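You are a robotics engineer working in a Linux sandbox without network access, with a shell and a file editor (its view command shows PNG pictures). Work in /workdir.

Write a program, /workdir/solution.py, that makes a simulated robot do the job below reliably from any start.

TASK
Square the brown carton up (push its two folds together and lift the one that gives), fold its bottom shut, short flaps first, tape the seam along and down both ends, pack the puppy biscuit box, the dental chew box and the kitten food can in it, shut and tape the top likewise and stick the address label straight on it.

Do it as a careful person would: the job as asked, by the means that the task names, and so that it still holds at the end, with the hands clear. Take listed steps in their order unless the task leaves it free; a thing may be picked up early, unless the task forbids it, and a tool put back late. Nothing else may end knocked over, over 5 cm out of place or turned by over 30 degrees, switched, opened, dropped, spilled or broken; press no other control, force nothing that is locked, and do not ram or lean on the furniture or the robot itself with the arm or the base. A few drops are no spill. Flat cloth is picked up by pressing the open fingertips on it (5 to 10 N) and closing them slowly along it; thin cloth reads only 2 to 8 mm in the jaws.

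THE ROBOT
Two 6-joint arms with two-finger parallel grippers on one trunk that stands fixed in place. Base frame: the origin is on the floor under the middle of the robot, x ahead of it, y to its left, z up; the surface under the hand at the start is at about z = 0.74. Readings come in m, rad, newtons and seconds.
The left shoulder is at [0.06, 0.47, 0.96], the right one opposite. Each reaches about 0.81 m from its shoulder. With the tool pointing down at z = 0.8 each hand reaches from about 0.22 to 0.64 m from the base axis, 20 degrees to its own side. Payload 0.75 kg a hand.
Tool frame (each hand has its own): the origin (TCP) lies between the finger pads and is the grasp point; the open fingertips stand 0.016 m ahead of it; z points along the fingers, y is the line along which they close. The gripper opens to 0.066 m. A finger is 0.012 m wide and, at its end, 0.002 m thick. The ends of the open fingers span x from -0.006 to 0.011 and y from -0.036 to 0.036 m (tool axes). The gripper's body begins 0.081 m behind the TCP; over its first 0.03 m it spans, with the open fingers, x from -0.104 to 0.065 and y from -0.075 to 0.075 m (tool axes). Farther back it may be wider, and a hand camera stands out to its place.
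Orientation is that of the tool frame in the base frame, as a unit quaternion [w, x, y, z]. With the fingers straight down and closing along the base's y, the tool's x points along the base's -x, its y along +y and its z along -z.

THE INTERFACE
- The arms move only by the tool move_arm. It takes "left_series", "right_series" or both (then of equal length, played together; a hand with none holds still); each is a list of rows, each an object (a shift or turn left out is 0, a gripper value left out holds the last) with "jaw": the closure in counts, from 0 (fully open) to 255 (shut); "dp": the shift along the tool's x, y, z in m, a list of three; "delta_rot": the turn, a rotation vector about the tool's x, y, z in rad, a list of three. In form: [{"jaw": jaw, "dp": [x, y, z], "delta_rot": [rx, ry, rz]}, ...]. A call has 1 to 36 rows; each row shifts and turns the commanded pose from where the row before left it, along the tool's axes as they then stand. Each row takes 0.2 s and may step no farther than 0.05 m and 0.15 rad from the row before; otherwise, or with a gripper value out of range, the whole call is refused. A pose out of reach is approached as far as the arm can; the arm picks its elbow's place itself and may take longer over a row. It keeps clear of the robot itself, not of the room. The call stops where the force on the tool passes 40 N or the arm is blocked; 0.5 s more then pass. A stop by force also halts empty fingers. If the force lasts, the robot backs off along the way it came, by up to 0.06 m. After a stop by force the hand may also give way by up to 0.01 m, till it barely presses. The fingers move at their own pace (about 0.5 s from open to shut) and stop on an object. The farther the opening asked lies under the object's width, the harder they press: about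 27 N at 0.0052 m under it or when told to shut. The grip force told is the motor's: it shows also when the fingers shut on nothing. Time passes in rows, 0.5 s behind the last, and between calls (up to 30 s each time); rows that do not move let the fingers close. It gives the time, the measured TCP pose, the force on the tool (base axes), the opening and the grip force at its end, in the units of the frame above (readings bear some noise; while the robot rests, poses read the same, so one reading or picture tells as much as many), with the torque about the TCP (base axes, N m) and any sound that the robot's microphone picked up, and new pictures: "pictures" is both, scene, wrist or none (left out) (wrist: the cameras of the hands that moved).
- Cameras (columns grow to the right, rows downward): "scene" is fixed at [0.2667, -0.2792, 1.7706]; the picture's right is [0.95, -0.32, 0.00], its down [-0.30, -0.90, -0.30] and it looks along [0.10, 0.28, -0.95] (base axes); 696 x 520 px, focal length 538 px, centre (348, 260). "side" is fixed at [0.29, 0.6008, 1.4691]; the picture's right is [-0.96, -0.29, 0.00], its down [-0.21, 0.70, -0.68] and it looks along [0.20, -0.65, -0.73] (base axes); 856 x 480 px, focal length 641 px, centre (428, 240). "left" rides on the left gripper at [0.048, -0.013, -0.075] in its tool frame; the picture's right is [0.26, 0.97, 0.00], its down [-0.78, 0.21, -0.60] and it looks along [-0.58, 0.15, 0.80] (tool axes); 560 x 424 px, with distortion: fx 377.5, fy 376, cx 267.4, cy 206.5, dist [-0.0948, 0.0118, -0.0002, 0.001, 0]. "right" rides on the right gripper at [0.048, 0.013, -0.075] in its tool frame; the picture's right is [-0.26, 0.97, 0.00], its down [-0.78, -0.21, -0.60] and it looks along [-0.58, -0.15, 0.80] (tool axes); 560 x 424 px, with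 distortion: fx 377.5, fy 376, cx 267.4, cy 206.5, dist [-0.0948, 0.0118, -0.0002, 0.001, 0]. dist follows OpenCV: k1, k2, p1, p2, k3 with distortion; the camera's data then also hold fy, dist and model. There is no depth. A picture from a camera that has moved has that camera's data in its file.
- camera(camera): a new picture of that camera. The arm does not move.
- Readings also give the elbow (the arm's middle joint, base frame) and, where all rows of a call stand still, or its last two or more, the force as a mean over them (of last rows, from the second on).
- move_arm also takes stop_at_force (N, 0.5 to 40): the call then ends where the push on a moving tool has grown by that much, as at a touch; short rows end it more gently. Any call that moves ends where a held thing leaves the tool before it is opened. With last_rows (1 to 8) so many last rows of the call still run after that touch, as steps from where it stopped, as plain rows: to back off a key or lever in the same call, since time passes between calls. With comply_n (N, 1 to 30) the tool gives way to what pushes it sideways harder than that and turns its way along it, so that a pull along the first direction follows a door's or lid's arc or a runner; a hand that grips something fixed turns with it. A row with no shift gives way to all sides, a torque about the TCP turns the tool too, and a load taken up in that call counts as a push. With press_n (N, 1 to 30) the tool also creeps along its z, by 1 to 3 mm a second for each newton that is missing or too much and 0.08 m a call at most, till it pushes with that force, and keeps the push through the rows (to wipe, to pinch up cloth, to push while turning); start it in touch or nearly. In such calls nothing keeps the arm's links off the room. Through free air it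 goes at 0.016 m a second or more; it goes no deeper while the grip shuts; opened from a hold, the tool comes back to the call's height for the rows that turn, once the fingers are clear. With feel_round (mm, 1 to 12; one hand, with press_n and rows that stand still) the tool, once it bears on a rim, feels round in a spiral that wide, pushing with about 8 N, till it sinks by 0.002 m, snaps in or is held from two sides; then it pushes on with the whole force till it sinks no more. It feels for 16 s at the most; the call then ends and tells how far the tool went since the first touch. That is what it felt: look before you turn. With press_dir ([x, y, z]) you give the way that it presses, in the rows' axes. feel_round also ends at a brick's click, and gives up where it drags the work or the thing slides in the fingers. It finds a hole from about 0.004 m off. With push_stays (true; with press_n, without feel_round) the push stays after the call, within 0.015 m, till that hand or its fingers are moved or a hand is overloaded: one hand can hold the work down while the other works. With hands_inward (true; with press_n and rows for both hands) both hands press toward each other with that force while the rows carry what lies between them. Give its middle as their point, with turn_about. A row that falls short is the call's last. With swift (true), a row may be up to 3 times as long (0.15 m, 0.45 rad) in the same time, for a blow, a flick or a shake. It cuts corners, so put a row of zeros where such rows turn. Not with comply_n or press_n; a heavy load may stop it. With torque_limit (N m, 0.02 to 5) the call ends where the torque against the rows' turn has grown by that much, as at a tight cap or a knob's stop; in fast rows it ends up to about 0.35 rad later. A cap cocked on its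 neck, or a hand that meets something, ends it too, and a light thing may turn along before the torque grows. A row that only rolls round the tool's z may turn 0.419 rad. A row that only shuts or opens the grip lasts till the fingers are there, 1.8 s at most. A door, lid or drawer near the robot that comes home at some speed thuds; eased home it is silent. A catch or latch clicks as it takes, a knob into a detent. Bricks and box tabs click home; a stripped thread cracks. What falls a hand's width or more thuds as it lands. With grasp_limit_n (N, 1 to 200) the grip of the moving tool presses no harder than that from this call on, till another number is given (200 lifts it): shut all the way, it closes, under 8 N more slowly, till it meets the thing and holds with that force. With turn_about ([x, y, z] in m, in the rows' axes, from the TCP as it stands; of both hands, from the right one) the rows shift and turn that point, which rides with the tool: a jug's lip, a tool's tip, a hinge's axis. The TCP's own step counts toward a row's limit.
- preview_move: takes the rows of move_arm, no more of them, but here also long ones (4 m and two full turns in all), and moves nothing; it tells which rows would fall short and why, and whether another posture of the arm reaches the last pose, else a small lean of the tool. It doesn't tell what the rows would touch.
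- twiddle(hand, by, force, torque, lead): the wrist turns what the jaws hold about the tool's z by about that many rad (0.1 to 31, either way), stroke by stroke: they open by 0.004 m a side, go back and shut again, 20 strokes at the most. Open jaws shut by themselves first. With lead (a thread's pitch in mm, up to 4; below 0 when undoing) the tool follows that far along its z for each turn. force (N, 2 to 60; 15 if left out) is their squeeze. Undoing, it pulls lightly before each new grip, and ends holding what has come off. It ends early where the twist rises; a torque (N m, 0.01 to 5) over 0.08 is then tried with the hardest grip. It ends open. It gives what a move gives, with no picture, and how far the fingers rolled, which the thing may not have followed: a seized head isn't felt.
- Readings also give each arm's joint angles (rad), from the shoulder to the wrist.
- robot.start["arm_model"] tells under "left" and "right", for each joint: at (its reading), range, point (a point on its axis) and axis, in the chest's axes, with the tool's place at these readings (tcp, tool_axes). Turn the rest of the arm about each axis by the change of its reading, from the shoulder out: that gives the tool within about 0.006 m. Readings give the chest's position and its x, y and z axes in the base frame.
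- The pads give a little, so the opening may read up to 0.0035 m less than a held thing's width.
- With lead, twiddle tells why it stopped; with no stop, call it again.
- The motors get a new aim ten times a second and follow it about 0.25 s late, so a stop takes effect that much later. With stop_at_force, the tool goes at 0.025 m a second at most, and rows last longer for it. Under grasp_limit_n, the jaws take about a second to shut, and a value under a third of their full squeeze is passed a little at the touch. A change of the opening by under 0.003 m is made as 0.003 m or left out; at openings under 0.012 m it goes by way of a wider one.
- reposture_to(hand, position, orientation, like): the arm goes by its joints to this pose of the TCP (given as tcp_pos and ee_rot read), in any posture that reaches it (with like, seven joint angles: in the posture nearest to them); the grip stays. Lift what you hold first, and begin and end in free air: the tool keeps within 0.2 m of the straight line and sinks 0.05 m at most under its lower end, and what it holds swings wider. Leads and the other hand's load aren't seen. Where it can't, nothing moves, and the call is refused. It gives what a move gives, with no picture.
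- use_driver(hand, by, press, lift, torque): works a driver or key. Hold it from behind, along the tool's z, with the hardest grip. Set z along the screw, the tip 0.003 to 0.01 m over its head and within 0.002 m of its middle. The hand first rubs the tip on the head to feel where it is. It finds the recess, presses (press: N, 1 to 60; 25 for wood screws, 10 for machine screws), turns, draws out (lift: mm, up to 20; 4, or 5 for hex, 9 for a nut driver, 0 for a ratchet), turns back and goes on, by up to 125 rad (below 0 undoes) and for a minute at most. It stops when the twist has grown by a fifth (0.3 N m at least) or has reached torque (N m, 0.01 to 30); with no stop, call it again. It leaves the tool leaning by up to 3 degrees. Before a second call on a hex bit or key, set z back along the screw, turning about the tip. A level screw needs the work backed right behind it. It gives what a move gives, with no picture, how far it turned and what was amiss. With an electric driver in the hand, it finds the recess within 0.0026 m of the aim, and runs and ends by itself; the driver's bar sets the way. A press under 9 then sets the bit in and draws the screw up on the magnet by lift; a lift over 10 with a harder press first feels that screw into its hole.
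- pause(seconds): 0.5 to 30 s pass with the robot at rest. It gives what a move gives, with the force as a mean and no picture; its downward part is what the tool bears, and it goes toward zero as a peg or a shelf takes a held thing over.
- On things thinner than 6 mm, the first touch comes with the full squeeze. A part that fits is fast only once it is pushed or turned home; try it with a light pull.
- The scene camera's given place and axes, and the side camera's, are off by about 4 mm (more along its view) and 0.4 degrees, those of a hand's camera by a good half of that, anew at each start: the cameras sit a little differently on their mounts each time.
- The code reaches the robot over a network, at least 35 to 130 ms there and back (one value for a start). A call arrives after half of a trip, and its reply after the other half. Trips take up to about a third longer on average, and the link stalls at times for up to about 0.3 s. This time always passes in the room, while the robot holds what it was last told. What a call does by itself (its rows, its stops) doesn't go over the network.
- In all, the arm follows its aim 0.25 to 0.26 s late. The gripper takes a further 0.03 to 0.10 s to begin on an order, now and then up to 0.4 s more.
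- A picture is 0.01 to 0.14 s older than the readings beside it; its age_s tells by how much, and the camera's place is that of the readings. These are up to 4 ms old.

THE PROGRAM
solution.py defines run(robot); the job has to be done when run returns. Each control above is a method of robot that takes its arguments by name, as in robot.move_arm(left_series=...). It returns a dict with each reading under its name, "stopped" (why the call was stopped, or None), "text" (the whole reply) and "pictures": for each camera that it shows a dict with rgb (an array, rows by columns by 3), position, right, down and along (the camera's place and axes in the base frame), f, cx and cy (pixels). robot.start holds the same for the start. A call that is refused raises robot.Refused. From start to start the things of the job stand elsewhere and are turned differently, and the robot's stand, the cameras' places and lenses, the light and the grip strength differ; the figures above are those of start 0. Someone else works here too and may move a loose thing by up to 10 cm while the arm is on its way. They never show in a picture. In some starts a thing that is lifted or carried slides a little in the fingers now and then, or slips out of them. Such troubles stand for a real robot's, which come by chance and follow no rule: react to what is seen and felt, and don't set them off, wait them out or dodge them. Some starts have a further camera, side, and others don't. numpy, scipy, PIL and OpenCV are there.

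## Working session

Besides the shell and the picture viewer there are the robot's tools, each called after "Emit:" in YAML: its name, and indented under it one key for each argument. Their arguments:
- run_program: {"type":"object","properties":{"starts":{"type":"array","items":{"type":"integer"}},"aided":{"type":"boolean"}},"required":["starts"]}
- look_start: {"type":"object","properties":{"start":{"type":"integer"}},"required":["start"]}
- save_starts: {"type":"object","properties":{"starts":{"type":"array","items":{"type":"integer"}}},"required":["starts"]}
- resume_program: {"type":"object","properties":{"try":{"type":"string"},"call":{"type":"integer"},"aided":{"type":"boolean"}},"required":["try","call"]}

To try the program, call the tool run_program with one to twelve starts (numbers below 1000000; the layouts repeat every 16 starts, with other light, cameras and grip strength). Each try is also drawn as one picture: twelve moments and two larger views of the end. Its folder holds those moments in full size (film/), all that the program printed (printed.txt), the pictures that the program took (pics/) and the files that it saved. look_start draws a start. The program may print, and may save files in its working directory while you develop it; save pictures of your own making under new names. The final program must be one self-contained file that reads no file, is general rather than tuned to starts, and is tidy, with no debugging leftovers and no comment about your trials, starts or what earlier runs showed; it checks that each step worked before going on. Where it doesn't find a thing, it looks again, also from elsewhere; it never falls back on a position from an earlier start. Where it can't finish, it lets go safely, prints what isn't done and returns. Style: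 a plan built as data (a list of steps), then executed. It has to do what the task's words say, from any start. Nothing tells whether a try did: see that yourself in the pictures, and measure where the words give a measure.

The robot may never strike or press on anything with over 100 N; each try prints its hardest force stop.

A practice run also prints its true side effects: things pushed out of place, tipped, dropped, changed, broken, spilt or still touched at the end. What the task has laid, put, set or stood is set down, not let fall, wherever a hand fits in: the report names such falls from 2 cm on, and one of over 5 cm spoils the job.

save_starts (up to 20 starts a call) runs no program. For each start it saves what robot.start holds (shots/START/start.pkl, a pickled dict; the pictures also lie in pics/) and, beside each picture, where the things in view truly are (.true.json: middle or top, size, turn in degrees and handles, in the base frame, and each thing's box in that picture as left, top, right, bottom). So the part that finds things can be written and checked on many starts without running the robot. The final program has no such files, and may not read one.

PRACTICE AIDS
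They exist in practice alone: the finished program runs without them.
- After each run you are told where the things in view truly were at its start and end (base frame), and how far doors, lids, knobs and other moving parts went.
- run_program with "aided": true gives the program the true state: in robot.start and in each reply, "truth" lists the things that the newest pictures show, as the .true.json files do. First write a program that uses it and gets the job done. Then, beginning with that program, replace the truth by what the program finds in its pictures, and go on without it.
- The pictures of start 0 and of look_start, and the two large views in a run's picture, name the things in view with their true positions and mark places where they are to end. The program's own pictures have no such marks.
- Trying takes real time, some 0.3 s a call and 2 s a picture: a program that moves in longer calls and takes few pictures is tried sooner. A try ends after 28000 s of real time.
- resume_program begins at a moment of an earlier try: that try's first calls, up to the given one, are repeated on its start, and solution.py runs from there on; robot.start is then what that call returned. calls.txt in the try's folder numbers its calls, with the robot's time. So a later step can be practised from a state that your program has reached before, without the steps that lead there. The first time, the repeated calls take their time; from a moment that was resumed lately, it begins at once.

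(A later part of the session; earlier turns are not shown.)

View /workdir/v/m.png

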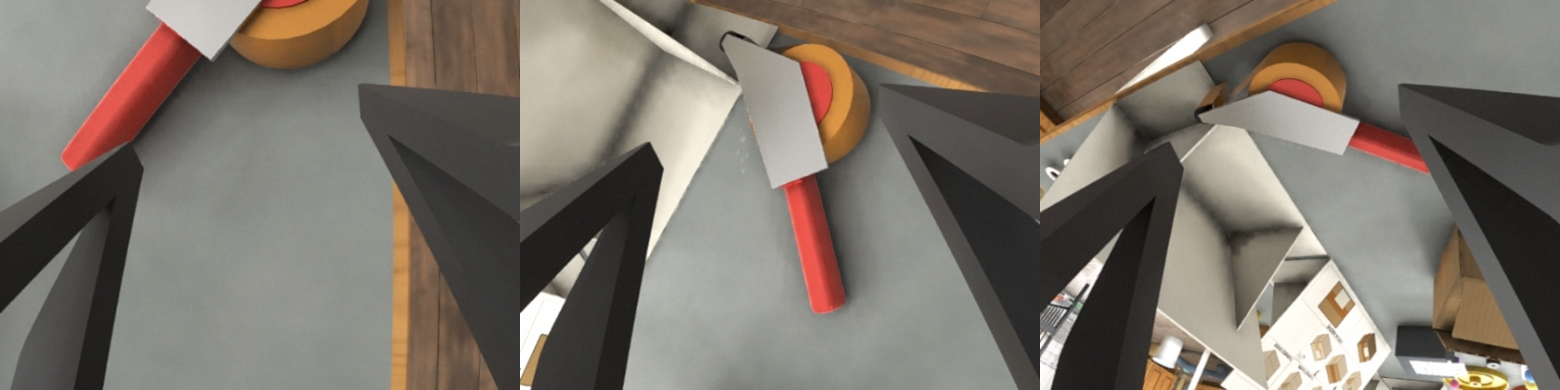

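```bash
cd /workdir; ls; wc -l src/*; diff -r src /tmp/src_144
```

```text
__pycache__
build.py
dev
exp
gl.sh
last.sh
log.sh
mk.sh
mont.py
old
pics
rs.sh
runs
shots
show.sh
solution.py
src
start0
tr.sh
v
   164 src/a_base.py
   367 src/b_arm.py
   202 src/c_eyes.py
   399 src/d_things.py
   327 src/e_job.py
   545 src/f_scripts.py
   371 src/g_steps.py
  2375 total
diff -r src/d_things.py /tmp/src_144/d_things.py
42,45d41
<     @property
<     def bounds(self):
<         return placed(self.frame, self.halo)
< 
108,113d103
<     @property
<     def bounds(self):
<         """One block round the standing carton, whose thin boards would slip between the points of a hand's skin."""
<         points = apply(inv(self.frame), skin(self.parts, 0.1))
<         return [] if self.stance == "lying" else placed(self.frame, [block(*zip(points.min(0), points.max(0)))])
< 
154,173c144,149
< class Gun(Thing):
<     """The tape gun. It lies on its plate, unless a fall has flipped it."""
< 
<     def __init__(self):
<         super().__init__("tape gun", placed(pose(0.029 * Z), [
<             block((-0.055, 0.072), (-0.011, 0.011), (-0.014, 0.014), "red"),
<             drum(0.132, 0.030, 0.054, (-0.024, 0.024), "orange"), drum(0.132, 0.030, 0.037, (-0.024, 0.026), "red"),
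<             drum(ROLLER[0], ROLLER[1], ROLLER_RADIUS, (-0.025, 0.025), "dark")]),
<             2 * math.pi, mass=0.45, centre=(0.12, 0.02, 0.029))
<         self.flipped = False
< 
<     def shape(self, state):
<         if self.flipped:
<             return placed(spot(*state[:3]) @ pose(0.052 * Z, rx(math.pi)), self.own + GUN_PLATE)
<         return super().shape(state)
< 
<     def fall(self, T, lift):
<         super().fall(T, 0)
<         self.doubt()
<         self.flipped = not self.flipped
---
> def gun():
>     return Thing("tape gun", placed(pose(0.029 * Z), [
>         block((-0.055, 0.072), (-0.011, 0.011), (-0.014, 0.014), "red"),
>         drum(0.132, 0.030, 0.054, (-0.024, 0.024), "orange"), drum(0.132, 0.030, 0.037, (-0.024, 0.026), "red"),
>         drum(ROLLER[0], ROLLER[1], ROLLER_RADIUS, (-0.025, 0.025), "dark")]),
>         2 * math.pi, mass=0.45, centre=(0.12, 0.02, 0.029))
diff -r src/e_job.py /tmp/src_144/e_job.py
59c59
<         self.carton, self.gun, self.label = Carton(), Gun(), label()
---
>         self.carton, self.gun, self.label = Carton(), gun(), label()
122c122
<     def look(self, thing, hands=HANDS, turn=0.6, **how):
---
>     def look(self, thing, hands=HANDS, **how):
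127c127
<             if self.find(thing, [*hands, *self.eyes.fixed], reach=(0.2, 0.2) if elsewhere else (0.12, 0.12), turn=turn):
---
>             if self.find(thing, [*hands, *self.eyes.fixed], reach=(0.2, 0.2) if elsewhere else (0.12, 0.12)):
165c165
<         halos = [part for thing in self.things if thing not in touched for part in thing.bounds]
---
>         halos = [part for thing in self.things if thing not in touched for part in placed(thing.frame, thing.halo)]
diff -r src/f_scripts.py /tmp/src_144/f_scripts.py
497,498c497,498
<     bounds, ends = carton.bounds, [part for k in (0, 2) for part in carton.parts[3 * k:3 * k + 2]]
<     return [*[dict(leg, shun=bounds) for leg in taking(good, "right", grip, away)],
---
>     ends = [part for k in (0, 2) for part in carton.parts[3 * k:3 * k + 2]]
>     return [*[dict(leg, shun=carton.parts) for leg in taking(good, "right", grip, away)],
diff -r src/g_steps.py /tmp/src_144/g_steps.py
211,212c211
<     cost, _ = job.weigh(functools.partial(writer, good, *things), {**writer.options, **how["choices"]}, (good, *things))
<     if cost > job.vary(8, 3, 1):
---
>     if job.weigh(functools.partial(writer, good, *things), {**writer.options, **how["choices"]}, (good, *things))[0] > 8:
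```

```bash
cd /workdir; cat src/g_steps.py
```

```text
# ---------------------------------------------------------------- the steps

SHORT, LONG_ONES = (4, 6), (5, 7)
UPRIGHT = tuple((k, ()) for k in range(3, 8))
GENTLE_GRIP = 12
END_VIEWS = ((0.29, 0.13, 0.17), (0.25, 0.17, 0.2), (0.22, 0.2, 0.17), (0.22, 0.1, 0.26), (0.15, 0.25, 0.25))
LYING = dict(x=(0.44, 0.46, 0.42, 0.40, 0.38), y=(-0.11, -0.09, -0.13, -0.07, -0.15, -0.04, -0.17, -0.01), yaw=(90, 85, 95))
ACROSS = dict(x=(0.40, 0.42, 0.38, 0.44, 0.36), y=(-0.15, -0.13, -0.17, -0.11, -0.19, -0.09), yaw=(-90, -80, -100, -70))
ALONG = dict(x=(0.39, 0.37, 0.41), y=(-0.16, -0.18, -0.14, -0.21), yaw=(-15, -26, -4))
ASLANT = dict(x=(0.385, 0.40, 0.37, 0.415), y=(-0.13, -0.115, -0.145, -0.16, -0.1, -0.18), yaw=(-26, -22, -31, -18))


def bring(job, places, *writers):
    """Slide the carton to one of some places, unless the scripts can be done well enough where it is."""
    carton = job.carton
    if carton.stance == "lying":
        mover, bearable = dragging, 12
    else:
        mover, bearable = (sliding, 20) if max(carton.state[k] for k in LONG_ONES) > rad(25) else (shifting, 1.5)
    choices = {name: values for writer in writers for name, values in getattr(writer, "func", writer).options.items()}

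    def scripts(there, writers, **values):
        return [leg for writer in writers
                for leg in writer(there, **{name: values[name] for name in getattr(writer, "func", writer).options})]

    def write(x, y, yaw, **values):
        there = carton.at(x, y, rad(yaw))
        return scripts(carton, [functools.partial(mover, goal=there.frame)], **values) + scripts(there, writers, **values)

    best = None
    for again in (False, True, True):
        here = math.inf
        if min(places["yaw"]) - 10 < deg(carton.state[2]) < max(places["yaw"]) + 10:
            here = job.weigh(functools.partial(scripts, carton, writers), choices, (carton,))[0]
        if here < bearable:
            return
        if best is None:
            best, values = job.weigh(write, {**places, **choices, **mover.options}, (carton,))
        if here < 1.3 * best + bearable:
            return
        goal = spot(values["x"], values["y"], rad(values["yaw"]))
        beyond = again * min(0.7, 0.008 / (gap(carton.frame, goal)[0] + 0.001))
        job.do(mover, carton, goal=between(carton.frame, goal, 1 + beyond))
        carton.move_to(goal)
        job.look(carton)


def nudge(job, good, hands, **choices):
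    """Slide a box or can aside with the first of some hands that has a way to."""
    for hand in hands:
        if job.weigh(functools.partial(nudging, good, hand), {**nudging.options, **choices}, (good,))[0] < 30:
            write = job.approach(good, (hand,), lambda: job.choose(nudging, good, hand=hand, choices=choices))
            job.perform(write()[1:])
            good.state[:2] += write.keywords["far"] * rz(rad(write.keywords["heading"]))[:2, 0]
            job.look(good, (hand,), far=0.3)
            return


def square_up(job):
    carton, bite = job.carton, job.vary(0.008, 0.0065, 0.0095, 0.005)
    if carton.state[3] > rad(130):
        bring(job, LYING, functools.partial(squaring, bite=bite))
        fold = apply(carton.frame, [(LONG / 2, along, 0) for along in np.linspace(-0.05, 0.05, 11)])
        for good in job.goods:
            if Solid(good.parts).distances(fold).min() < 0.045:
                nudge(job, good, LEFT, heading=(90, 120, 60, 150), far=(0.04, 0.03, 0.06))
    write = job.approach(carton, HANDS, lambda: job.choose(squaring, carton, bite=bite))
    flat, barred = carton.state[3] > rad(174), carton.state[3] > rad(110)
    carton.expect(loose=[(3, (75, 90, 105, 120, 135, 150, 165, 178))])
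    job.perform(write()[1:])
    carton.state[:2] -= barred * write.keywords["slide"] * carton.frame[:2, 0]
    carton.state[3] = rad(125 if flat else 90)
    job.look(carton)


def is_square(job):
    return abs(deg(job.carton.state[3]) - 90) < 7


def tumble(job, writer, stance, turn, **angles):
    """Turn the carton on to another side and see how it has come to stand."""
    carton = job.carton
    write = job.choose(writer, carton)
    try:
        job.perform(write())
    finally:
        carton.doubt()
        carton.stance = stance
        carton.move_to(spot(write.keywords["to_x"], write.keywords["to_y"], rad(write.keywords["to_yaw"] + turn)))
        carton.expect(**angles)
    job.look(carton)


def stand_up(job):
    tumble(job, standing_up, "on flaps", -90, skew=180 - deg(job.carton.state[3]), loose=UPRIGHT)


def turn_over(job):
    bring(job, ALONG, turning_over)
    tumble(job, turning_over, "on bottom", 0, flaps=(0, 0, 0, 0), loose=UPRIGHT[1:])


def stands(stance):
    return lambda job: job.carton.stance == stance


def fold_short_flaps(job):
    carton = job.carton
    job.things = [thing for thing in job.things if thing not in job.goods or not carton.surrounds(thing.frame[:3, 3])]
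    bring(job, ACROSS, folding_short_flaps)
    job.do(folding_short_flaps, carton)
    carton.expect(flaps=(78, 0, 78, 0), skew=90, loose=[(3, ()), (5, ()), (7, ()), *[(k, (0, 30, 55)) for k in SHORT]])
    job.look(carton)


def short_flaps_lie(job):
    return all(job.carton.state[k] > rad(62) for k in SHORT)


def measure_grip(job):
    """How the gun, which slips round and along as it is lifted, sits in the right hand: see gun_grip."""
    tool, own, views = job.robot.right.pose, job.gun.own + GUN_PLATE, []
    held, middle = Thing(job.gun.name, own, 0), apply(tool @ inv(gun_grip(*GUN_HANGS)), [0.15, 0, 0.029])
    held.shape, held.spread = lambda state: placed(tool @ inv(gun_grip(*state)), own), vec(3, 0.006, 0.003, 1, 0.002)
    for bearing in (180, 140):
        eyes = [middle + far * rz(job.carton.state[2] + rad(bearing + aside)) @ slant(X, Z, up)
                for far in (0.3, 0.26, 0.36) for aside in (0, -12, 12, -24) for up in (20, 32, 8)]
        job.face(left=(eyes, middle))
        views.append(job.eyes.shoot("left"))
    job.views, others = views, [Solid(job.parts())]
    guesses = itertools.product((38, 44, 50, 56), np.arange(0.01, 0.08, 0.012), (0.016, 0.028), [0], [0])
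    state, _, quality = max((refine(held, vec(*guess), views, others) for guess in guesses), key=lambda found: found[1])
    if quality < 0.4:
        raise Failure("the tape gun does not hang in the hand as it should")
    return state


def sealing(job):
    """The scripts that the carton's place has to allow for, however far the gun slips in the hand."""
    return holding_shut, functools.partial(taping, gun=job.gun, grip=gun_grip(*GUN_SAGS))


def fold_long_flaps(job):
    carton = job.carton
    bring(job, ASLANT, folding_long_flaps, *sealing(job))
    job.do(folding_long_flaps, carton)
    carton.expect(flaps=(87, 50, 87, 50), skew=90, loose=[(k, (10, 30)) for k in LONG_ONES])
    job.look(carton)


def long_flaps_lean(job):
    return all(job.carton.state[k] > rad(42) for k in LONG_ONES)


def put_the_gun_back(job):
    gun = job.gun
    job.do(laying_the_gun_down, gun, place=job.gun_place, along=min(job.robot.right.load.grip[0, 3], 0.056))
    gun.move_to(job.gun_place)
    if not job.find(gun, RIGHT):
        job.look(gun, RIGHT)


def tape(job):
    carton, gun, left_at = job.carton, job.gun, job.gun.frame
    bring(job, ASLANT, *sealing(job))
    write = job.approach(gun, RIGHT, lambda: job.choose(taking_the_gun, gun))
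    moved = gun.frame @ inv(left_at) @ job.gun_place
    job.gun_place = between(job.gun_place, moved, 0.5 if gap(job.gun_place, moved)[0] < 0.06 else 1)
    job.perform(write()[1:])
    job.do(showing_the_gun, carton, gun)
    job.robot.right.load = Load(gun, grip := gun_grip(*measure_grip(job)))
    try:
        job.do(holding_shut, carton)
        carton.expect(flaps=(90, 90, 90, 90), skew=90)
        seen_closely = carton.state.copy()
        job.confirm(carton, job.eyes.fixed)
        carton.state = seen_closely
        job.do(taping, carton, gun, grip=grip, firmer=job.vary(0, 1.2, 1.2, 2.4), lane=job.vary(0, -0.006, 0.008, 0))
    except Failure:
        carton.expect(loose=[(k, (52, 90)) for k in LONG_ONES])
        raise
    put_the_gun_back(job)
    K = carton.frame
    job.face(**{hand: (apply(K, [(-side * x, side * y, carton.top + z) for x, y, z in END_VIEWS]),
                       apply(K, [-side * LONG / 2, 0, carton.top - 0.02])) for hand, side in SIDE.items()})
    if not job.find(carton, [*HANDS, *job.eyes.fixed]):
        job.look(carton)


def is_taped(job):
    """Whether the pictures show the tape, which is yellower than the card, all along the seam and on both ends."""
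    carton, end = job.carton, LONG / 2 + BOARD
    places = [(x, carton.top, Z) for x in np.linspace(-0.1, 0.1, 5)]
    places += [(side * end, carton.top - down, side * X) for side in (-1, 1) for down in (0.014, 0.026)]
    for x, z, face in places:
        line, found = apply(carton.frame, [(x, y, z) for y in (-0.06, 0.06, -0.005, 0.005)]), []
        for view in job.views:
            px = view.project(line)[None]
            if sample(view.clear, px).all() and unit(view.T[:3, 3] - line[2]) @ carton.frame[:3, :3] @ face > 0.25:
                _, green, blue = np.log(sample(cv2.blur(view.rgb, (5, 5)), px)[0] + 8.0).T
                found.append(min((green - blue)[2:]) - min((green - blue)[:2]))
        if found and max(found) < 0.15:
            return False
    return True


def get_ready(job, good, hand, writer, *things, **how):
    """Hover over a box or can, which is first slid out if the hand has no room to take it. Returns as Job.approach."""
    cost, _ = job.weigh(functools.partial(writer, good, *things), {**writer.options, **how["choices"]}, (good, *things))
    if cost > job.vary(8, 3, 1):
        nudge(job, good, HANDS if hand == "left" else HANDS[::-1])
    return job.approach(good, (hand,), lambda: job.choose(writer, good, *things, **how))


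def pass_over(job, good, choices):
    carton = job.carton
    if skin(carton.parts, 0.05)[:, 1].max() > -0.11:
        place = job.do(making_room, carton)
        carton.move_to(spot(place["x"], place["y"], 0))
        job.look(carton)
    write = get_ready(job, good, "left", passing_over, choices=choices)
    job.perform(write()[1:])
    good.move_to(spot(write.keywords["x"], write.keywords["y"], rad(write.keywords["yaw"])))


def put_in(job, good, choices):
    """Take a box or can with the right hand and set it in the carton, which is looked at again from above it."""
    carton = job.carton
    job.look(carton, LEFT, far=0.6, steep=40)
    write = get_ready(job, good, "right", packing, carton, room=0.02, choices=choices)
    over = next(k for k, leg in enumerate(write()) if k and "travel" in leg)
    job.perform(write()[1:over + 1])
    job.confirm(carton, [*LEFT, *job.eyes.fixed])
    job.perform(write()[over:])
    good.lift = 2 * BOARD
    good.move_to(carton.frame @ pose([*write.keywords["slot"], 0]))


def pack(job, k):
    good, carton = job.goods[k], job.carton
    job.look(good, LEFT, far=0.3)
    if is_packed(job, k):
        return
    turns = dict(turn=TURNS[:2] if good.period else TURNS)
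    astray = any(is_packed(job, n) and np.linalg.norm(apply(carton.frame, [*other.slot, 0])[:2] - other.state[:2]) > 0.025
                 for n, other in enumerate(job.goods))
    try:
        if solve("right", good.frame @ good_grip(good, 0, 0) @ pose(-0.06 * Z))[0][2] < 0.7:
            pass_over(job, good, turns)
        put_in(job, good, turns if astray else dict(turns, slot=(good.slot,)))
    except Failure:
        good.fall(good.frame, good.lift)
        raise
    job.look(good, RIGHT, far=0.33, steep=80)
    job.look(carton)


def is_packed(job, k):
    return job.carton.surrounds(job.goods[k].frame[:3, 3])


def take_label(job):
    carton, label = job.carton, job.label
    job.robot.left.load = Load()
    bring(job, ASLANT, smoothing)
    job.look(label, LEFT, far=0.25, steep=65)
    write = job.approach(label, LEFT, lambda: job.choose(labelling, label, carton, deeper=job.vary(0, 0.007, 0.012, -0.005)))
    job.laying = lambda: write()[-3:]
    job.perform(write()[1:-2])


def label_is_off(job):
    """Whether the hand has gone off with the label, and the feeder shows none."""
    points = skin(job.label.parts[:1], 0.01)[None]
    views = [job.eyes.shoot(camera) for camera in job.eyes.fixed]
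    return bool(job.robot.left.load.thing) and showing(views, "white", points)[0] < 0.2


def stick_label(job):
    carton = job.carton
    job.stuck = None
    if job.robot.left.opening == SHUT:
        job.look(carton, RIGHT, far=0.45)
        job.perform(job.laying())
    job.do(smoothing, carton)
    job.look(carton)
    stuck = Thing(job.label.name, job.label.own[:1], math.pi)
    stuck.state, stuck.lift = vec(0, 0, 0), carton.top - FEEDER_HEIGHT
    stuck.move_to(carton.frame @ pose(LABEL_LANE * Y))
    job.look(stuck, far=0.33, steep=60)
    job.stuck = inv(carton.frame) @ stuck.frame


def label_is_straight(job):
    return job.stuck is not None and abs(job.stuck[1, 0]) < 0.1 and abs(job.stuck[1, 3]) < WIDE / 2 - 0.025


Step = namedtuple("Step", "what act done tries grip", defaults=[FULL_GRIP])
SHUTTING = [Step("fold the short flaps of the {}", fold_short_flaps, short_flaps_lie, 3),
            Step("fold the long flaps of the {}", fold_long_flaps, long_flaps_lean, 3),
            Step("tape the {}", tape, is_taped, 4)]
PLAN = [Step("find the things", Job.survey, lambda job: all(thing.parts for thing in job.things), 1),
        Step("square the carton up", square_up, is_square, 8),
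        Step("stand the carton up", stand_up, stands("on flaps"), 2),
        *[step._replace(what=step.what.format("bottom")) for step in SHUTTING],
        Step("turn the carton over", turn_over, stands("on bottom"), 2),
        *[Step(f"pack the {name}", functools.partial(pack, k=k), functools.partial(is_packed, k=k), 8, GENTLE_GRIP)
          for k, name in enumerate(("puppy biscuit box", "dental chew box", "kitten food can"))],
        *[step._replace(what=step.what.format("top")) for step in SHUTTING],
        Step("take the address label", take_label, label_is_off, 4),
        Step("stick the label on", stick_label, label_is_straight, 3)]


def recover(job):
    """Get clear, put back what the hands carry and see where the carton is."""
    job.back_off()
    job.find(job.carton, job.eyes.fixed)
    for hand, arm in job.robot.arm.items():
        thing = arm.load.thing
        if thing is job.gun:
            put_the_gun_back(job)
        elif thing in job.goods:
            job.perform(standing_on_table(thing, hand, arm.load.grip, thing.frame))
    job.look(job.carton)


def let_go(job):
    """Lower what a hand still carries on to whatever is under it, open the hand and lift it."""
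    for hand, arm in job.robot.arm.items():
        if arm.load.thing:
            arm.stay()
            while arm.miss[2] < 0.012 and solve(hand, shifted(arm.goal, -0.01 * Z))[1] > 0:
                if not job.robot.move({hand: -0.01 * Z, "speed": 0.005}, may_stop=True):
                    break
            arm.load = Load()
            job.robot.move(dict(jaws={hand: OPEN}, dwell=4), may_stop=True)
    job.back_off()


def attempt(action, job, what):
    """Run an action. Returns whether it went without trouble."""
    try:
        action(job)
        return True
    except Failure as failure:
        print(f"Trouble, trying to {what}: {failure}.")
        return False


def carry_out(job, step):
    """Do a step until it shows as done. Returns whether it does."""
    job.robot.grip_limit = step.grip
    for retries in range(step.tries):
        job.retries = retries
        if not (attempt(step.act, job, step.what) or any(attempt(recover, job, "recover") for _ in range(3))):
            break
        if step.done(job):
            return True
    return False


def run(robot):
    job = Job(robot)
    for k, step in enumerate(PLAN):
        if not carry_out(job, step):
            attempt(let_go, job, "let go")
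            print("Not done: " + "; ".join(rest.what for rest in PLAN[k:]) + ".")
            return
    print("The carton is packed, taped and labelled.")
```

```bash
cd /workdir; cat src/e_job.py
```

```text
# ---------------------------------------------------------------- looking, weighing up and moving

UNWORKABLE, LIKING, MOST_LAG = 1000, 0.03, 0.066
UNSURVEYED = [block((0.175, 1.2), (-1, 1), (0.7, 0.88)), block((0.64, 1.2), (-1, 1), (0.7, 1.2))]
SURVEY = [  # for the left and the right camera: where it is, where it looks and its roll
    (((0.33, 0.20, 1.12), (0.42, 0.15, 0.76), 0), ((0.35, -0.45, 1.12), (0.47, -0.48, 0.76), 0)),
    (((0.45, 0.30, 1.10), (0.40, 0.05, 0.76), 90), ((0.48, -0.40, 1.10), (0.42, -0.15, 0.76), -90)),
    (((0.28, 0.35, 1.05), (0.58, 0.10, 0.80), 0), ((0.28, -0.13, 1.08), (0.55, 0.05, 0.78), 0)),
    (((0.25, 0.05, 1.10), (0.48, -0.15, 0.76), -45), ((0.30, -0.38, 1.10), (0.70, -0.15, 0.85), 60)),
    (((0.30, 0.08, 1.15), (0.70, 0.00, 0.85), 45), ((0.25, -0.28, 1.15), (0.45, -0.22, 0.76), -45)),
    (((0.48, 0.14, 1.12), (0.35, 0.08, 0.76), -90), ((0.42, -0.22, 1.12), (0.47, -0.48, 0.76), 90)),
    (((0.42, 0.22, 1.20), (0.48, -0.15, 0.76), 0), ((0.48, -0.22, 1.12), (0.35, -0.22, 0.76), 150)),
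    (((0.22, 0.25, 1.15), (0.45, -0.05, 0.78), 0), ((0.24, -0.48, 1.15), (0.48, -0.12, 0.78), 0))]


def options(**values):
    """Lists the values, best first, that may be chosen for the arguments of a function that writes a script.

    A script is a list of legs (see lay_out), which may also have these entries:
    travel: get there by any free way; load: what the hands carry from now on; sweep: points of a thing that is moved;
    feel: hands that correct their offset after the leg; bear: the same, along the push alone;
    veer: what is added to the hands' offsets; listen: forget what was heard before; may_stop: go on after a stop;
    unless: a test, and scripts that are tried in turn while it fails; check: called after the leg;
    otherwise: the legs that back out where the check fails; shun: parts of a handled thing that are not to be touched.
    """
    def mark(write):
        write.options = values
        return write
    return mark


def motion(leg):
    return {key: leg[key] for key in ("left", "right", "push", "jaws", "speed", "turn", "dwell") if key in leg}


def burden(margins):
    """What margins cost: nothing from 1 up, and under 0 they cannot be worked with."""
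    return sum(UNWORKABLE * (1 - 0.3 * m) if m < 0 else (1 - m) ** 4 for m in margins if m < 1)


def is_near(A, B):
    return gap(A, B)[0] < 0.02 and gap(A, B)[1] < 0.15


def room_between(joints, openings, carried=()):
    """How near the left arm comes to the right one and to the parts that this carries."""
    right = Solid([*arm_parts("right", joints["right"], openings["right"]), *carried])
    return right.distances(np.vstack(arm_skin("left", joints["left"], openings["left"]))).min()


class Job:
    """The robot with all that it knows of the table."""

    def __init__(self, link):
        self.robot = Robot(link)
        self.eyes = Eyes(self.robot)
        self.carton, self.gun, self.label = Carton(), Gun(), label()
        self.goods = [Good("puppy biscuit box", (0.105, 0.052, 0.038), "orange+white", (0.0, -0.05)),
                      Good("dental chew box", (0.08, 0.045, 0.032), "green+white", (0.036, 0.05)),
                      Good("kitten food can", (0.056, 0.056, 0.038), "purple+white", (-0.043, 0.05))]
        self.things = [self.carton, self.gun, self.label] + self.goods
        self.furniture, self.ground, self.views = STAND, UNSURVEYED, []
        self.edge = self.gun_place = self.laying = self.stuck = None
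        self.retries = 0

    def vary(self, *values):
        """The first value at the first try of a step, and another one at each further try."""
        return values[self.retries % len(values)]

    def parts(self, *but):
        """The parts of the things on the table."""
        but += tuple(arm.load.thing for arm in self.robot.arm.values())
        return [part for thing in self.things if thing not in but for guess in [thing] + thing.doubts
                for part in guess.parts]

    def travel(self, goals, jaws=None):
        self.robot.travel(self.furniture + self.ground + self.parts(), goals, jaws)

    def viewpoint(self, hand, beside, eyes, target, roll=None):
        """A tool pose that shows a target from the first of some places that it can, at a roll or with little ado."""
        arm, solid = self.robot.arm[hand], Solid(self.furniture + self.ground + self.parts() + beside)
        for eye in eyes:
            poses = self.eyes.poses(hand, np.asarray(eye), np.asarray(target))
            found = [(np.abs(q - arm.q).max() if roll is None else abs(wrap(15 * k - roll, 360)), k, q)
                     for k, (q, slack) in enumerate(solve(hand, T) for T in poses) if slack > 0.15]
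            for _, k, q in sorted(found):
                if solid.distances(np.vstack(arm_skin(hand, q, OPEN))).min() > 0.02:
                    return poses[k]
        raise Failure(f"the {hand} hand finds no place to look from")

    def face(self, **wishes):
        """Take hands to viewpoints that are clear of each other. Each wish is the eyes, the target and maybe a roll."""
        arms, goals = self.robot.arm, {}
        beside = [part for hand, arm in arms.items() if hand not in wishes for part in arm.parts(arm.q)]
        for hand, wish in wishes.items():
            goals[hand] = self.viewpoint(hand, beside, *wish)
            beside = arm_parts(hand, posture(hand, goals[hand]), OPEN)
        self.travel(goals, {hand: OPEN for hand in goals if not arms[hand].load.thing})

    def watch(self, target, hands=HANDS, far=0.36, swing=0, steep=52):
        """Turn the hands' cameras on a point, each from its own side or swung round from there."""
        def eyes(hand):
            x, y, _ = SHOULDER[hand] - target
            return [target + far * more * rz(math.atan2(y, x) - SIDE[hand] * rad(round_)) @ slant(X, Z, steep + up)
                    for more in (1, 1.3, 1.7) for round_ in (swing, swing / 2, 20, 0) for up in (0, 12, -12)]

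        self.face(**{hand: (eyes(hand), target) for hand in hands})

    def find(self, thing, cameras, **search):
        """Take pictures and find a thing in them. Returns whether it was found."""
        self.views = [self.eyes.shoot(camera) for camera in cameras]
        return locate(thing, self.views, self.parts(thing), **search)

    def confirm(self, thing, cameras):
        """Make sure that pictures do not show a thing elsewhere than it is believed to be."""
        expected = thing.frame
        if self.find(thing, cameras) and not is_near(expected, thing.frame):
            raise Failure(f"the {thing.name} is not where it was")

    def look(self, thing, hands=HANDS, turn=0.6, **how):
        """Find a thing anew; where it does not show, look again from elsewhere."""
        target = skin(thing.parts, 0.05).mean(0)
        for elsewhere in ({}, dict(swing=45, far=0.45), dict(swing=-30, steep=70, far=0.45)):
            self.watch(target, hands, **{**how, **elsewhere})
            if self.find(thing, [*hands, *self.eyes.fixed], reach=(0.2, 0.2) if elsewhere else (0.12, 0.12), turn=turn):
                return
        raise Failure(f"the {thing.name} is not to be seen")

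    def searches(self):
        """For each thing in turn: the state round which it is looked for, how far off and how far turned."""
        yield self.carton, (0.43, -0.1, rad(90), rad(178), 0, 0, 0, 0), (0.17, 0.22), 0.6
        yield self.gun, (0.38, -0.45, 0), (0.17, 0.22), 0.8
        yield self.label, (0.55, 0.12, 0), (0.14, 0.22), 0.6
        for good in self.goods:
            yield good, (0.42, self.label.state[1] - 0.01, 0), (0.2, 0.2), 4

    def survey(self):
        """Take pictures from all round, calibrate the arms by them and find the table and the things."""
        for hand in HANDS:
            self.robot.anchor(hand)
        views = []
        for pair in SURVEY:
            self.face(**{hand: ([eye], target, roll) for hand, (eye, target, roll) in zip(HANDS, pair)})
            views += [self.eyes.shoot(hand) for hand in HANDS]
        views += [self.eyes.shoot(camera) for camera in self.eyes.fixed]
        self.eyes.calibrate(views)
        self.edge = table_edge(views)
        for thing, near, reach, turn in self.searches():
            if not locate(thing, views, self.parts(thing), vec(*near), reach, turn):
                thing.state = vec(*near)
                self.look(thing)
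        self.gun_place = self.gun.frame
        self.furnish()

    def furnish(self):
        """Keep off the cards at the back of the table and what stands about to the left."""
        self.furniture = STAND + [block((self.edge + 0.44, 1.2), (-1, 1), (0.7, 1.05))]
        self.ground = [block((self.edge, 1.2), (-1, 1), (0.6, TABLE)),
                       block((self.edge, 1.2), (self.label.state[1] + 0.09, 1), (0.6, TABLE + 0.085))]

    def strain(self, script, touched, room, enough):
        """How near a script takes the arms to their limits, to things and to each other. Stops counting at enough."""
        halos = [part for thing in self.things if thing not in touched for part in thing.bounds]
        solid, arms = Solid(self.furniture + halos + self.parts(*touched)), self.robot.arm
        stations = {hand: [(arm.goal, arm.push, arm.opening)] for hand, arm in arms.items()}
        joints, loads, cost = {h: a.q for h, a in arms.items()}, {h: a.load for h, a in arms.items()}, 0
        pushes = {hand: arm.push for hand, arm in arms.items()}

        def led(hand):
            return joints[hand] + (give(hand, joints[hand], loads[hand], pushes[hand]) if pushes[hand].any() else 0)

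        for leg in script:
            loads.update(leg.get("load", {}))
            pushes.update(leg.get("push", {}))
            if "sweep" in leg:
                resting = np.append(leg["sweep"][leg["sweep"][:, 2] < TABLE + 0.01, 0], 1)
                cost += 3 * burden([(solid.distances(leg["sweep"]).min() + 0.003) / room,
                                    (np.percentile(resting, 15) - self.edge + 0.01) / 0.03])
            hands = [hand for hand in HANDS if hand in leg]
            stations = {hand: way[-1:] for hand, way in stations.items()}
            coarse = 99 if "travel" in leg else 1
            lay_out(stations, **{**motion(leg), "push": None, "dwell": 0, "speed": 0.05 * coarse, "turn": 0.3 * coarse})
            for k in range(1, len(stations["left"]) if hands else 0):
                margins = []
                for hand in hands:
                    T, _, opening = stations[hand][k]
                    last, (joints[hand], slack) = joints[hand], solve(hand, T)
                    tips, body = arm_skin(hand, joints[hand], opening)
                    clear = min(solid.distances(body).min(), body[:, 2].min() - TABLE)
                    if "shun" in leg:
                        clear = min(clear, Solid(leg["shun"]).distances(np.vstack([tips, body])).min())
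                    margins += [slack / 0.25, (1.6 * coarse - np.abs(joints[hand] - last).max()) / 0.8,
                                (solid.distances(np.vstack([tips, apply(T, loads[hand].skin)])).min() + 0.008) / room,
                                (clear + 0.003) / room]
                    cost += 4 * burden([(clear + 0.003) / 0.012])
                openings = {hand: way[k][2] for hand, way in stations.items()}
                between_arms = room_between(joints, openings, placed(stations["right"][k][0], loads["right"].parts))
                margins.append((between_arms + 0.005) / 0.025)
                if between_arms < 0.08:
                    margins.append((room_between({hand: led(hand) for hand in HANDS}, openings) - 0.006) / 0.022)
                cost += burden(margins)
                if cost >= enough:
                    return cost
            for hand in leg.get("push", ()):
                commanded, (first, *_), (last, *_) = forward(hand, led(hand))[0], stations[hand][0], stations[hand][-1]
                lagging = gap(commanded, last)[0] * (gap(first, last)[0] > 0.005)
                cost += burden([(Solid(STAND).distances(arm_skin(hand, led(hand), OPEN)[1]).min() - 0.012) / 0.012,
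                                solve(hand, commanded)[1] / 0.1, (MOST_LAG - lagging) / 0.015])
        return cost

    def weigh(self, write, choices, touched, room=0.025):
        """Choose among values for a script's arguments: one at a time and, if that is not enough, several at random.

        Returns the cost and the values.
        """
        counts, costs, random = [len(some) for some in choices.values()], {}, np.random.default_rng(0)

        def values(picks):
            return {name: choices[name][k] for name, k in zip(choices, picks)}

        def better(best, picks):
            liking, bar = LIKING * sum(picks), costs.get(best, math.inf)
            if picks not in costs and liking < bar:
                costs[picks] = liking + self.strain(write(**values(picks)), touched, room, bar - liking)
            return picks if costs.get(picks, math.inf) < bar - 1e-9 else best

        best, start, leaps = better(None, (0,) * len(counts)), None, 0
        while start != best:
            start = best
            for n, count in enumerate(counts):
                for k in range(count):
                    best = better(best, best[:n] + (k,) + best[n + 1:])
            while start == best and leaps < min(60 * costs[best] - 30, 300):
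                leaps += 1
                changed = random.random(len(counts)) < 3 / (len(counts) + 2)
                best = better(best, tuple(np.where(changed, random.integers(counts), best).tolist()))
        return costs[best], values(best)

    def choose(self, write, *things, touched=None, room=0.025, choices=None, **given):
        """The easiest way to do something with things: a function that writes its script for where they then are."""
        fixed = functools.partial(write, *things, **given)
        cost, values = self.weigh(fixed, {**write.options, **(choices or {})}, touched or things, room)
        if cost >= UNWORKABLE:
            raise Failure(f"the arms have no room for {write.__name__.replace('_', ' ')}")
        return functools.partial(fixed, **values)

    def approach(self, thing, hands, plan):
        """Hover over a thing, with the first leg of a planned script, until a close look shows it where it is expected.

        Returns the function that writes the script.
        """
        for _ in range(4):
            write, expected = plan(), thing.frame
            self.perform(write()[:1])
            if not self.find(thing, hands):
                self.look(thing, hands)
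            elif is_near(expected, thing.frame):
                return write
        raise Failure(f"the {thing.name} is never where it was seen")

    def perform(self, script):
        robot, pending = self.robot, []

        def flush():
            if pending:
                robot.move(*pending)
                pending.clear()

        for leg in script:
            if leg.keys() & {"load", "travel", "may_stop", "listen", "veer"}:
                flush()
            if "listen" in leg:
                robot.heard = ""
            for hand, load in leg.get("load", {}).items():
                robot.arm[hand].load = load
            for hand, shift in leg.get("veer", {}).items():
                robot.arm[hand].offset = robot.arm[hand].offset + shift
            if "travel" in leg:
                self.travel({hand: leg[hand] for hand in HANDS if hand in leg}, leg.get("jaws"))
            elif motion(leg) and not ("may_stop" in leg and robot.move(motion(leg), may_stop=True)):
                pending.append(motion(leg))
            if leg.keys() & {"feel", "bear", "check", "unless"}:
                flush()
            test, *remedies = leg.get("unless", [None])
            while remedies and not test(robot):
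                self.perform(remedies.pop(0))
            for hand in leg.get("bear", ()):
                robot.arm[hand].feel(steering=0)
            for hand in leg.get("feel", ()):
                robot.arm[hand].feel()
            try:
                leg.get("check", bool)(robot)
            except Failure:
                self.perform(leg.get("otherwise", []))
                raise
        flush()

    def back_off(self):
        """Stop pushing, let go of what is pinched, and draw the hands back and up till they are clear."""
        robot, ways = self.robot, {}
        for arm in robot.arm.values():
            arm.stay()
        robot.move(dict(dwell=5), may_stop=True)
        for hand, arm in robot.arm.items():
            if arm.load.mass and arm.width < 0.012:
                T = arm.pose @ inv(arm.load.grip)
                arm.load.thing.fall(T, 2 * BOARD * self.carton.surrounds(T[:3, 3]))
                arm.load = Load()
            if not arm.load.thing and arm.opening < arm.width - 0.002:
                arm.opening = min(OPEN, arm.width + 0.014)
            ways[hand], solid = [arm.goal], Solid(self.ground + self.parts())
            level = abs(arm.goal[2, 2]) < 0.8 and not arm.load.thing
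            for k, shift in enumerate([-0.01 * arm.goal[:3, 2]] * (3 * level) + [0.01 * Z] * 22):
                T = shifted(ways[hand][-1], shift)
                q, slack = solve(hand, T)
                if slack > 0.1 and (k < 5 or solid.distances(arm.skin(q)).min() < 0.04):
                    ways[hand].append(T)
        robot.move(dict(dwell=3), may_stop=True)
        robot.move(ways, may_stop=True)

    def do(self, write, *things, **how):
        """Choose and perform a script. Returns its arguments."""
        write = self.choose(write, *things, **how)
        self.perform(write())
        return write.keywords
```

```bash
cd /workdir; grep -n "^def \|^[A-Z_]* *[=,]\|^@options" src/f_scripts.py | sed -n 1,200p | cut -c1-170 | tail -70
```

```text
5:LEFT, RIGHT, NO_PUSH = ("left",), ("right",), np.zeros(3)
6:GUN_HANGS, GUN_SAGS, HANDLE_WIDTH = (45, 0.056, 0.017), (50, 0.046, 0.013), 0.022
7:LABEL_BITE, LABEL_LANE = 0.012, 0.042
10:def holds(hand, width, name):
18:def arrived(hands, within, what):
26:@options(along=(0, 0.02, -0.02, 0.035, -0.035), left_tilt=(0, 15, 30, 42, -15), right_tilt=(0, 15, -15, 25), left_roll=(1, -1),
28:def squaring(carton, bite, along, left_tilt, right_tilt, left_roll, right_roll, slide):
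108:@options(left_along=(0, 0.04, -0.04, 0.08), right_along=(0, 0.04, -0.04), left_lean=(20, 30, 40), left_swivel=(0, 25, 50),
110:def dragging(carton, goal, left_along, right_along, left_lean, left_swivel, left_drag_roll, right_drag_roll, apart):
130:def tumbling(carton, start, half, angle, end, squeeze, roll, left_roll, left_tilts, right_tilts):
173:@options(to_x=(0.40, 0.42, 0.38, 0.44, 0.36), to_y=(-0.16, -0.14, -0.18, -0.12, -0.2, -0.1, -0.23), to_yaw=(0, -10, 10),
176:def standing_up(carton, to_x, to_y, to_yaw, roll, above, left_tilt, right_tilt, left_roll):
184:@options(to_x=(0.40, 0.42, 0.38, 0.44, 0.36), to_y=(-0.25, -0.22, -0.19, -0.16, -0.13), to_yaw=(0, -10, 10, -20, 20),
187:def turning_over(carton, to_x, to_y, to_yaw, way, left_roll, left_tilts, right_tilts):
194:@options(slide_roll=(1, -1), slide_lean=(10, 25, 40, -10), slide_at=(0, -0.03, 0.03))
195:def sliding(carton, goal, slide_roll, slide_lean, slide_at):
210:@options(flap=(3, 1), roll=(1, -1), along=(0, -0.04, 0.04), lean=(0, -20, 20), bow=(0, -0.03, -0.06, 0.03))
211:def shifting(carton, goal, flap, roll, along, lean, bow):
228:@options(x=(0.40, 0.42, 0.38, 0.44), y=(-0.235, -0.22, -0.25, -0.205), **shifting.options)
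229:def making_room(carton, x, y, **how):
234:@options(left_short_roll=(1, -1), right_short_roll=(1, -1), short_lean=(0, 8, -8))
235:def folding_short_flaps(carton, left_short_roll, right_short_roll, short_lean):
259:@options(left_swivel=(15, 0, 30, -15), right_swivel=(0, 15, -15, 30, -30), press_end=(-1, 1), press_swivel=(0, -10, 10),
261:def folding_long_flaps(carton, left_swivel, right_swivel, press_end, press_way, press_swivel):
302:@options(hold_roll=(1, -1), hold_pitch=(45, 55, 62, 38), hold_swivel=(0, -15, 15))
303:def holding_shut(carton, hold_roll, hold_pitch, hold_swivel):
315:def gun_grip(lean=40, along=0.056, height=0.02, swivel=0, across=0.0):
320:@options(swivel=(0, 5, -5, 10, -10, 15, -15))
321:def taking_the_gun(gun, swivel):
333:@options(swivel=(0, 5, -5, 10, -10, 15, -15))
334:def laying_the_gun_down(gun, place, along, swivel):
344:def gun_at(carton, grip, x, z, lead, normal=90, force=0.0, out=0.0, y=0.0, **more):
355:@options(x=(0.11, 0.14, 0.08, 0.05, 0.02), z=(0.08, 0.065), lead=(5, 15, -5))
356:def showing_the_gun(carton, gun, x, z, lead):
361:@options(last_lead=(76, 72, 69, 66, 62, 56), aside_swivel=(-55, -35, -75), aside_roll=(-1, 1), rise=(0.03, 0.06, 0.09),
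364:def taping(carton, gun, grip, last_lead, aside_swivel, aside_roll, rise, change, hover, retreat, firmer=0.0, lane=0.0):
423:def good_grip(good, turn, pitch, along=0.0):
428:def taking(good, hand, grip, away):
442:def setting_down(good, hand, way):
452:def standing_on_table(good, hand, grip, goal):
456:TURNS = (0, 180, 90, -90, 45, -45, 135, -135)
457:AWAYS = ((0, 0), (-0.025, 0), (0, -0.025), (-0.02, -0.02), (0.025, 0), (0, 0.025))
458:HAND_ROOM = skin([drum(0, 0, 0.05, (0.05, 0.09)), drum(0, 0, 0.08, (0.11, 0.13))], 0.03)
461:@options(heading=tuple(range(180, 540, 30)), far=(0.04, 0.06, 0.08), roll=(0, 90, 180, -90), lean=(0, 15, 30))
462:def nudging(good, hand, heading, far, roll, lean):
477:@options(turn=TURNS, pitch=(0, 15, -15, 28, -28), along=(0, 0.02, -0.02), away=AWAYS,
479:def passing_over(good, turn, pitch, along, away, x, y, yaw):
486:@options(turn=TURNS, end=(0, 180), pitch=(0, 10, -10, 20, -20), along=(0, 0.015, -0.015), away=AWAYS,
488:def packing(good, carton, turn, end, pitch, along, away, slot):
502:@options(roll=(1, -1), pitch=(30, 25, 36))
503:def labelling(label, carton, deeper, roll, pitch):
522:@options(right_roll=(1, -1), right_lean=(15, 25, 35, 5), left_roll=(1, -1), left_lean=(35, 45, 25))
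523:def smoothing(carton, right_roll, right_lean, left_roll, left_lean):
```

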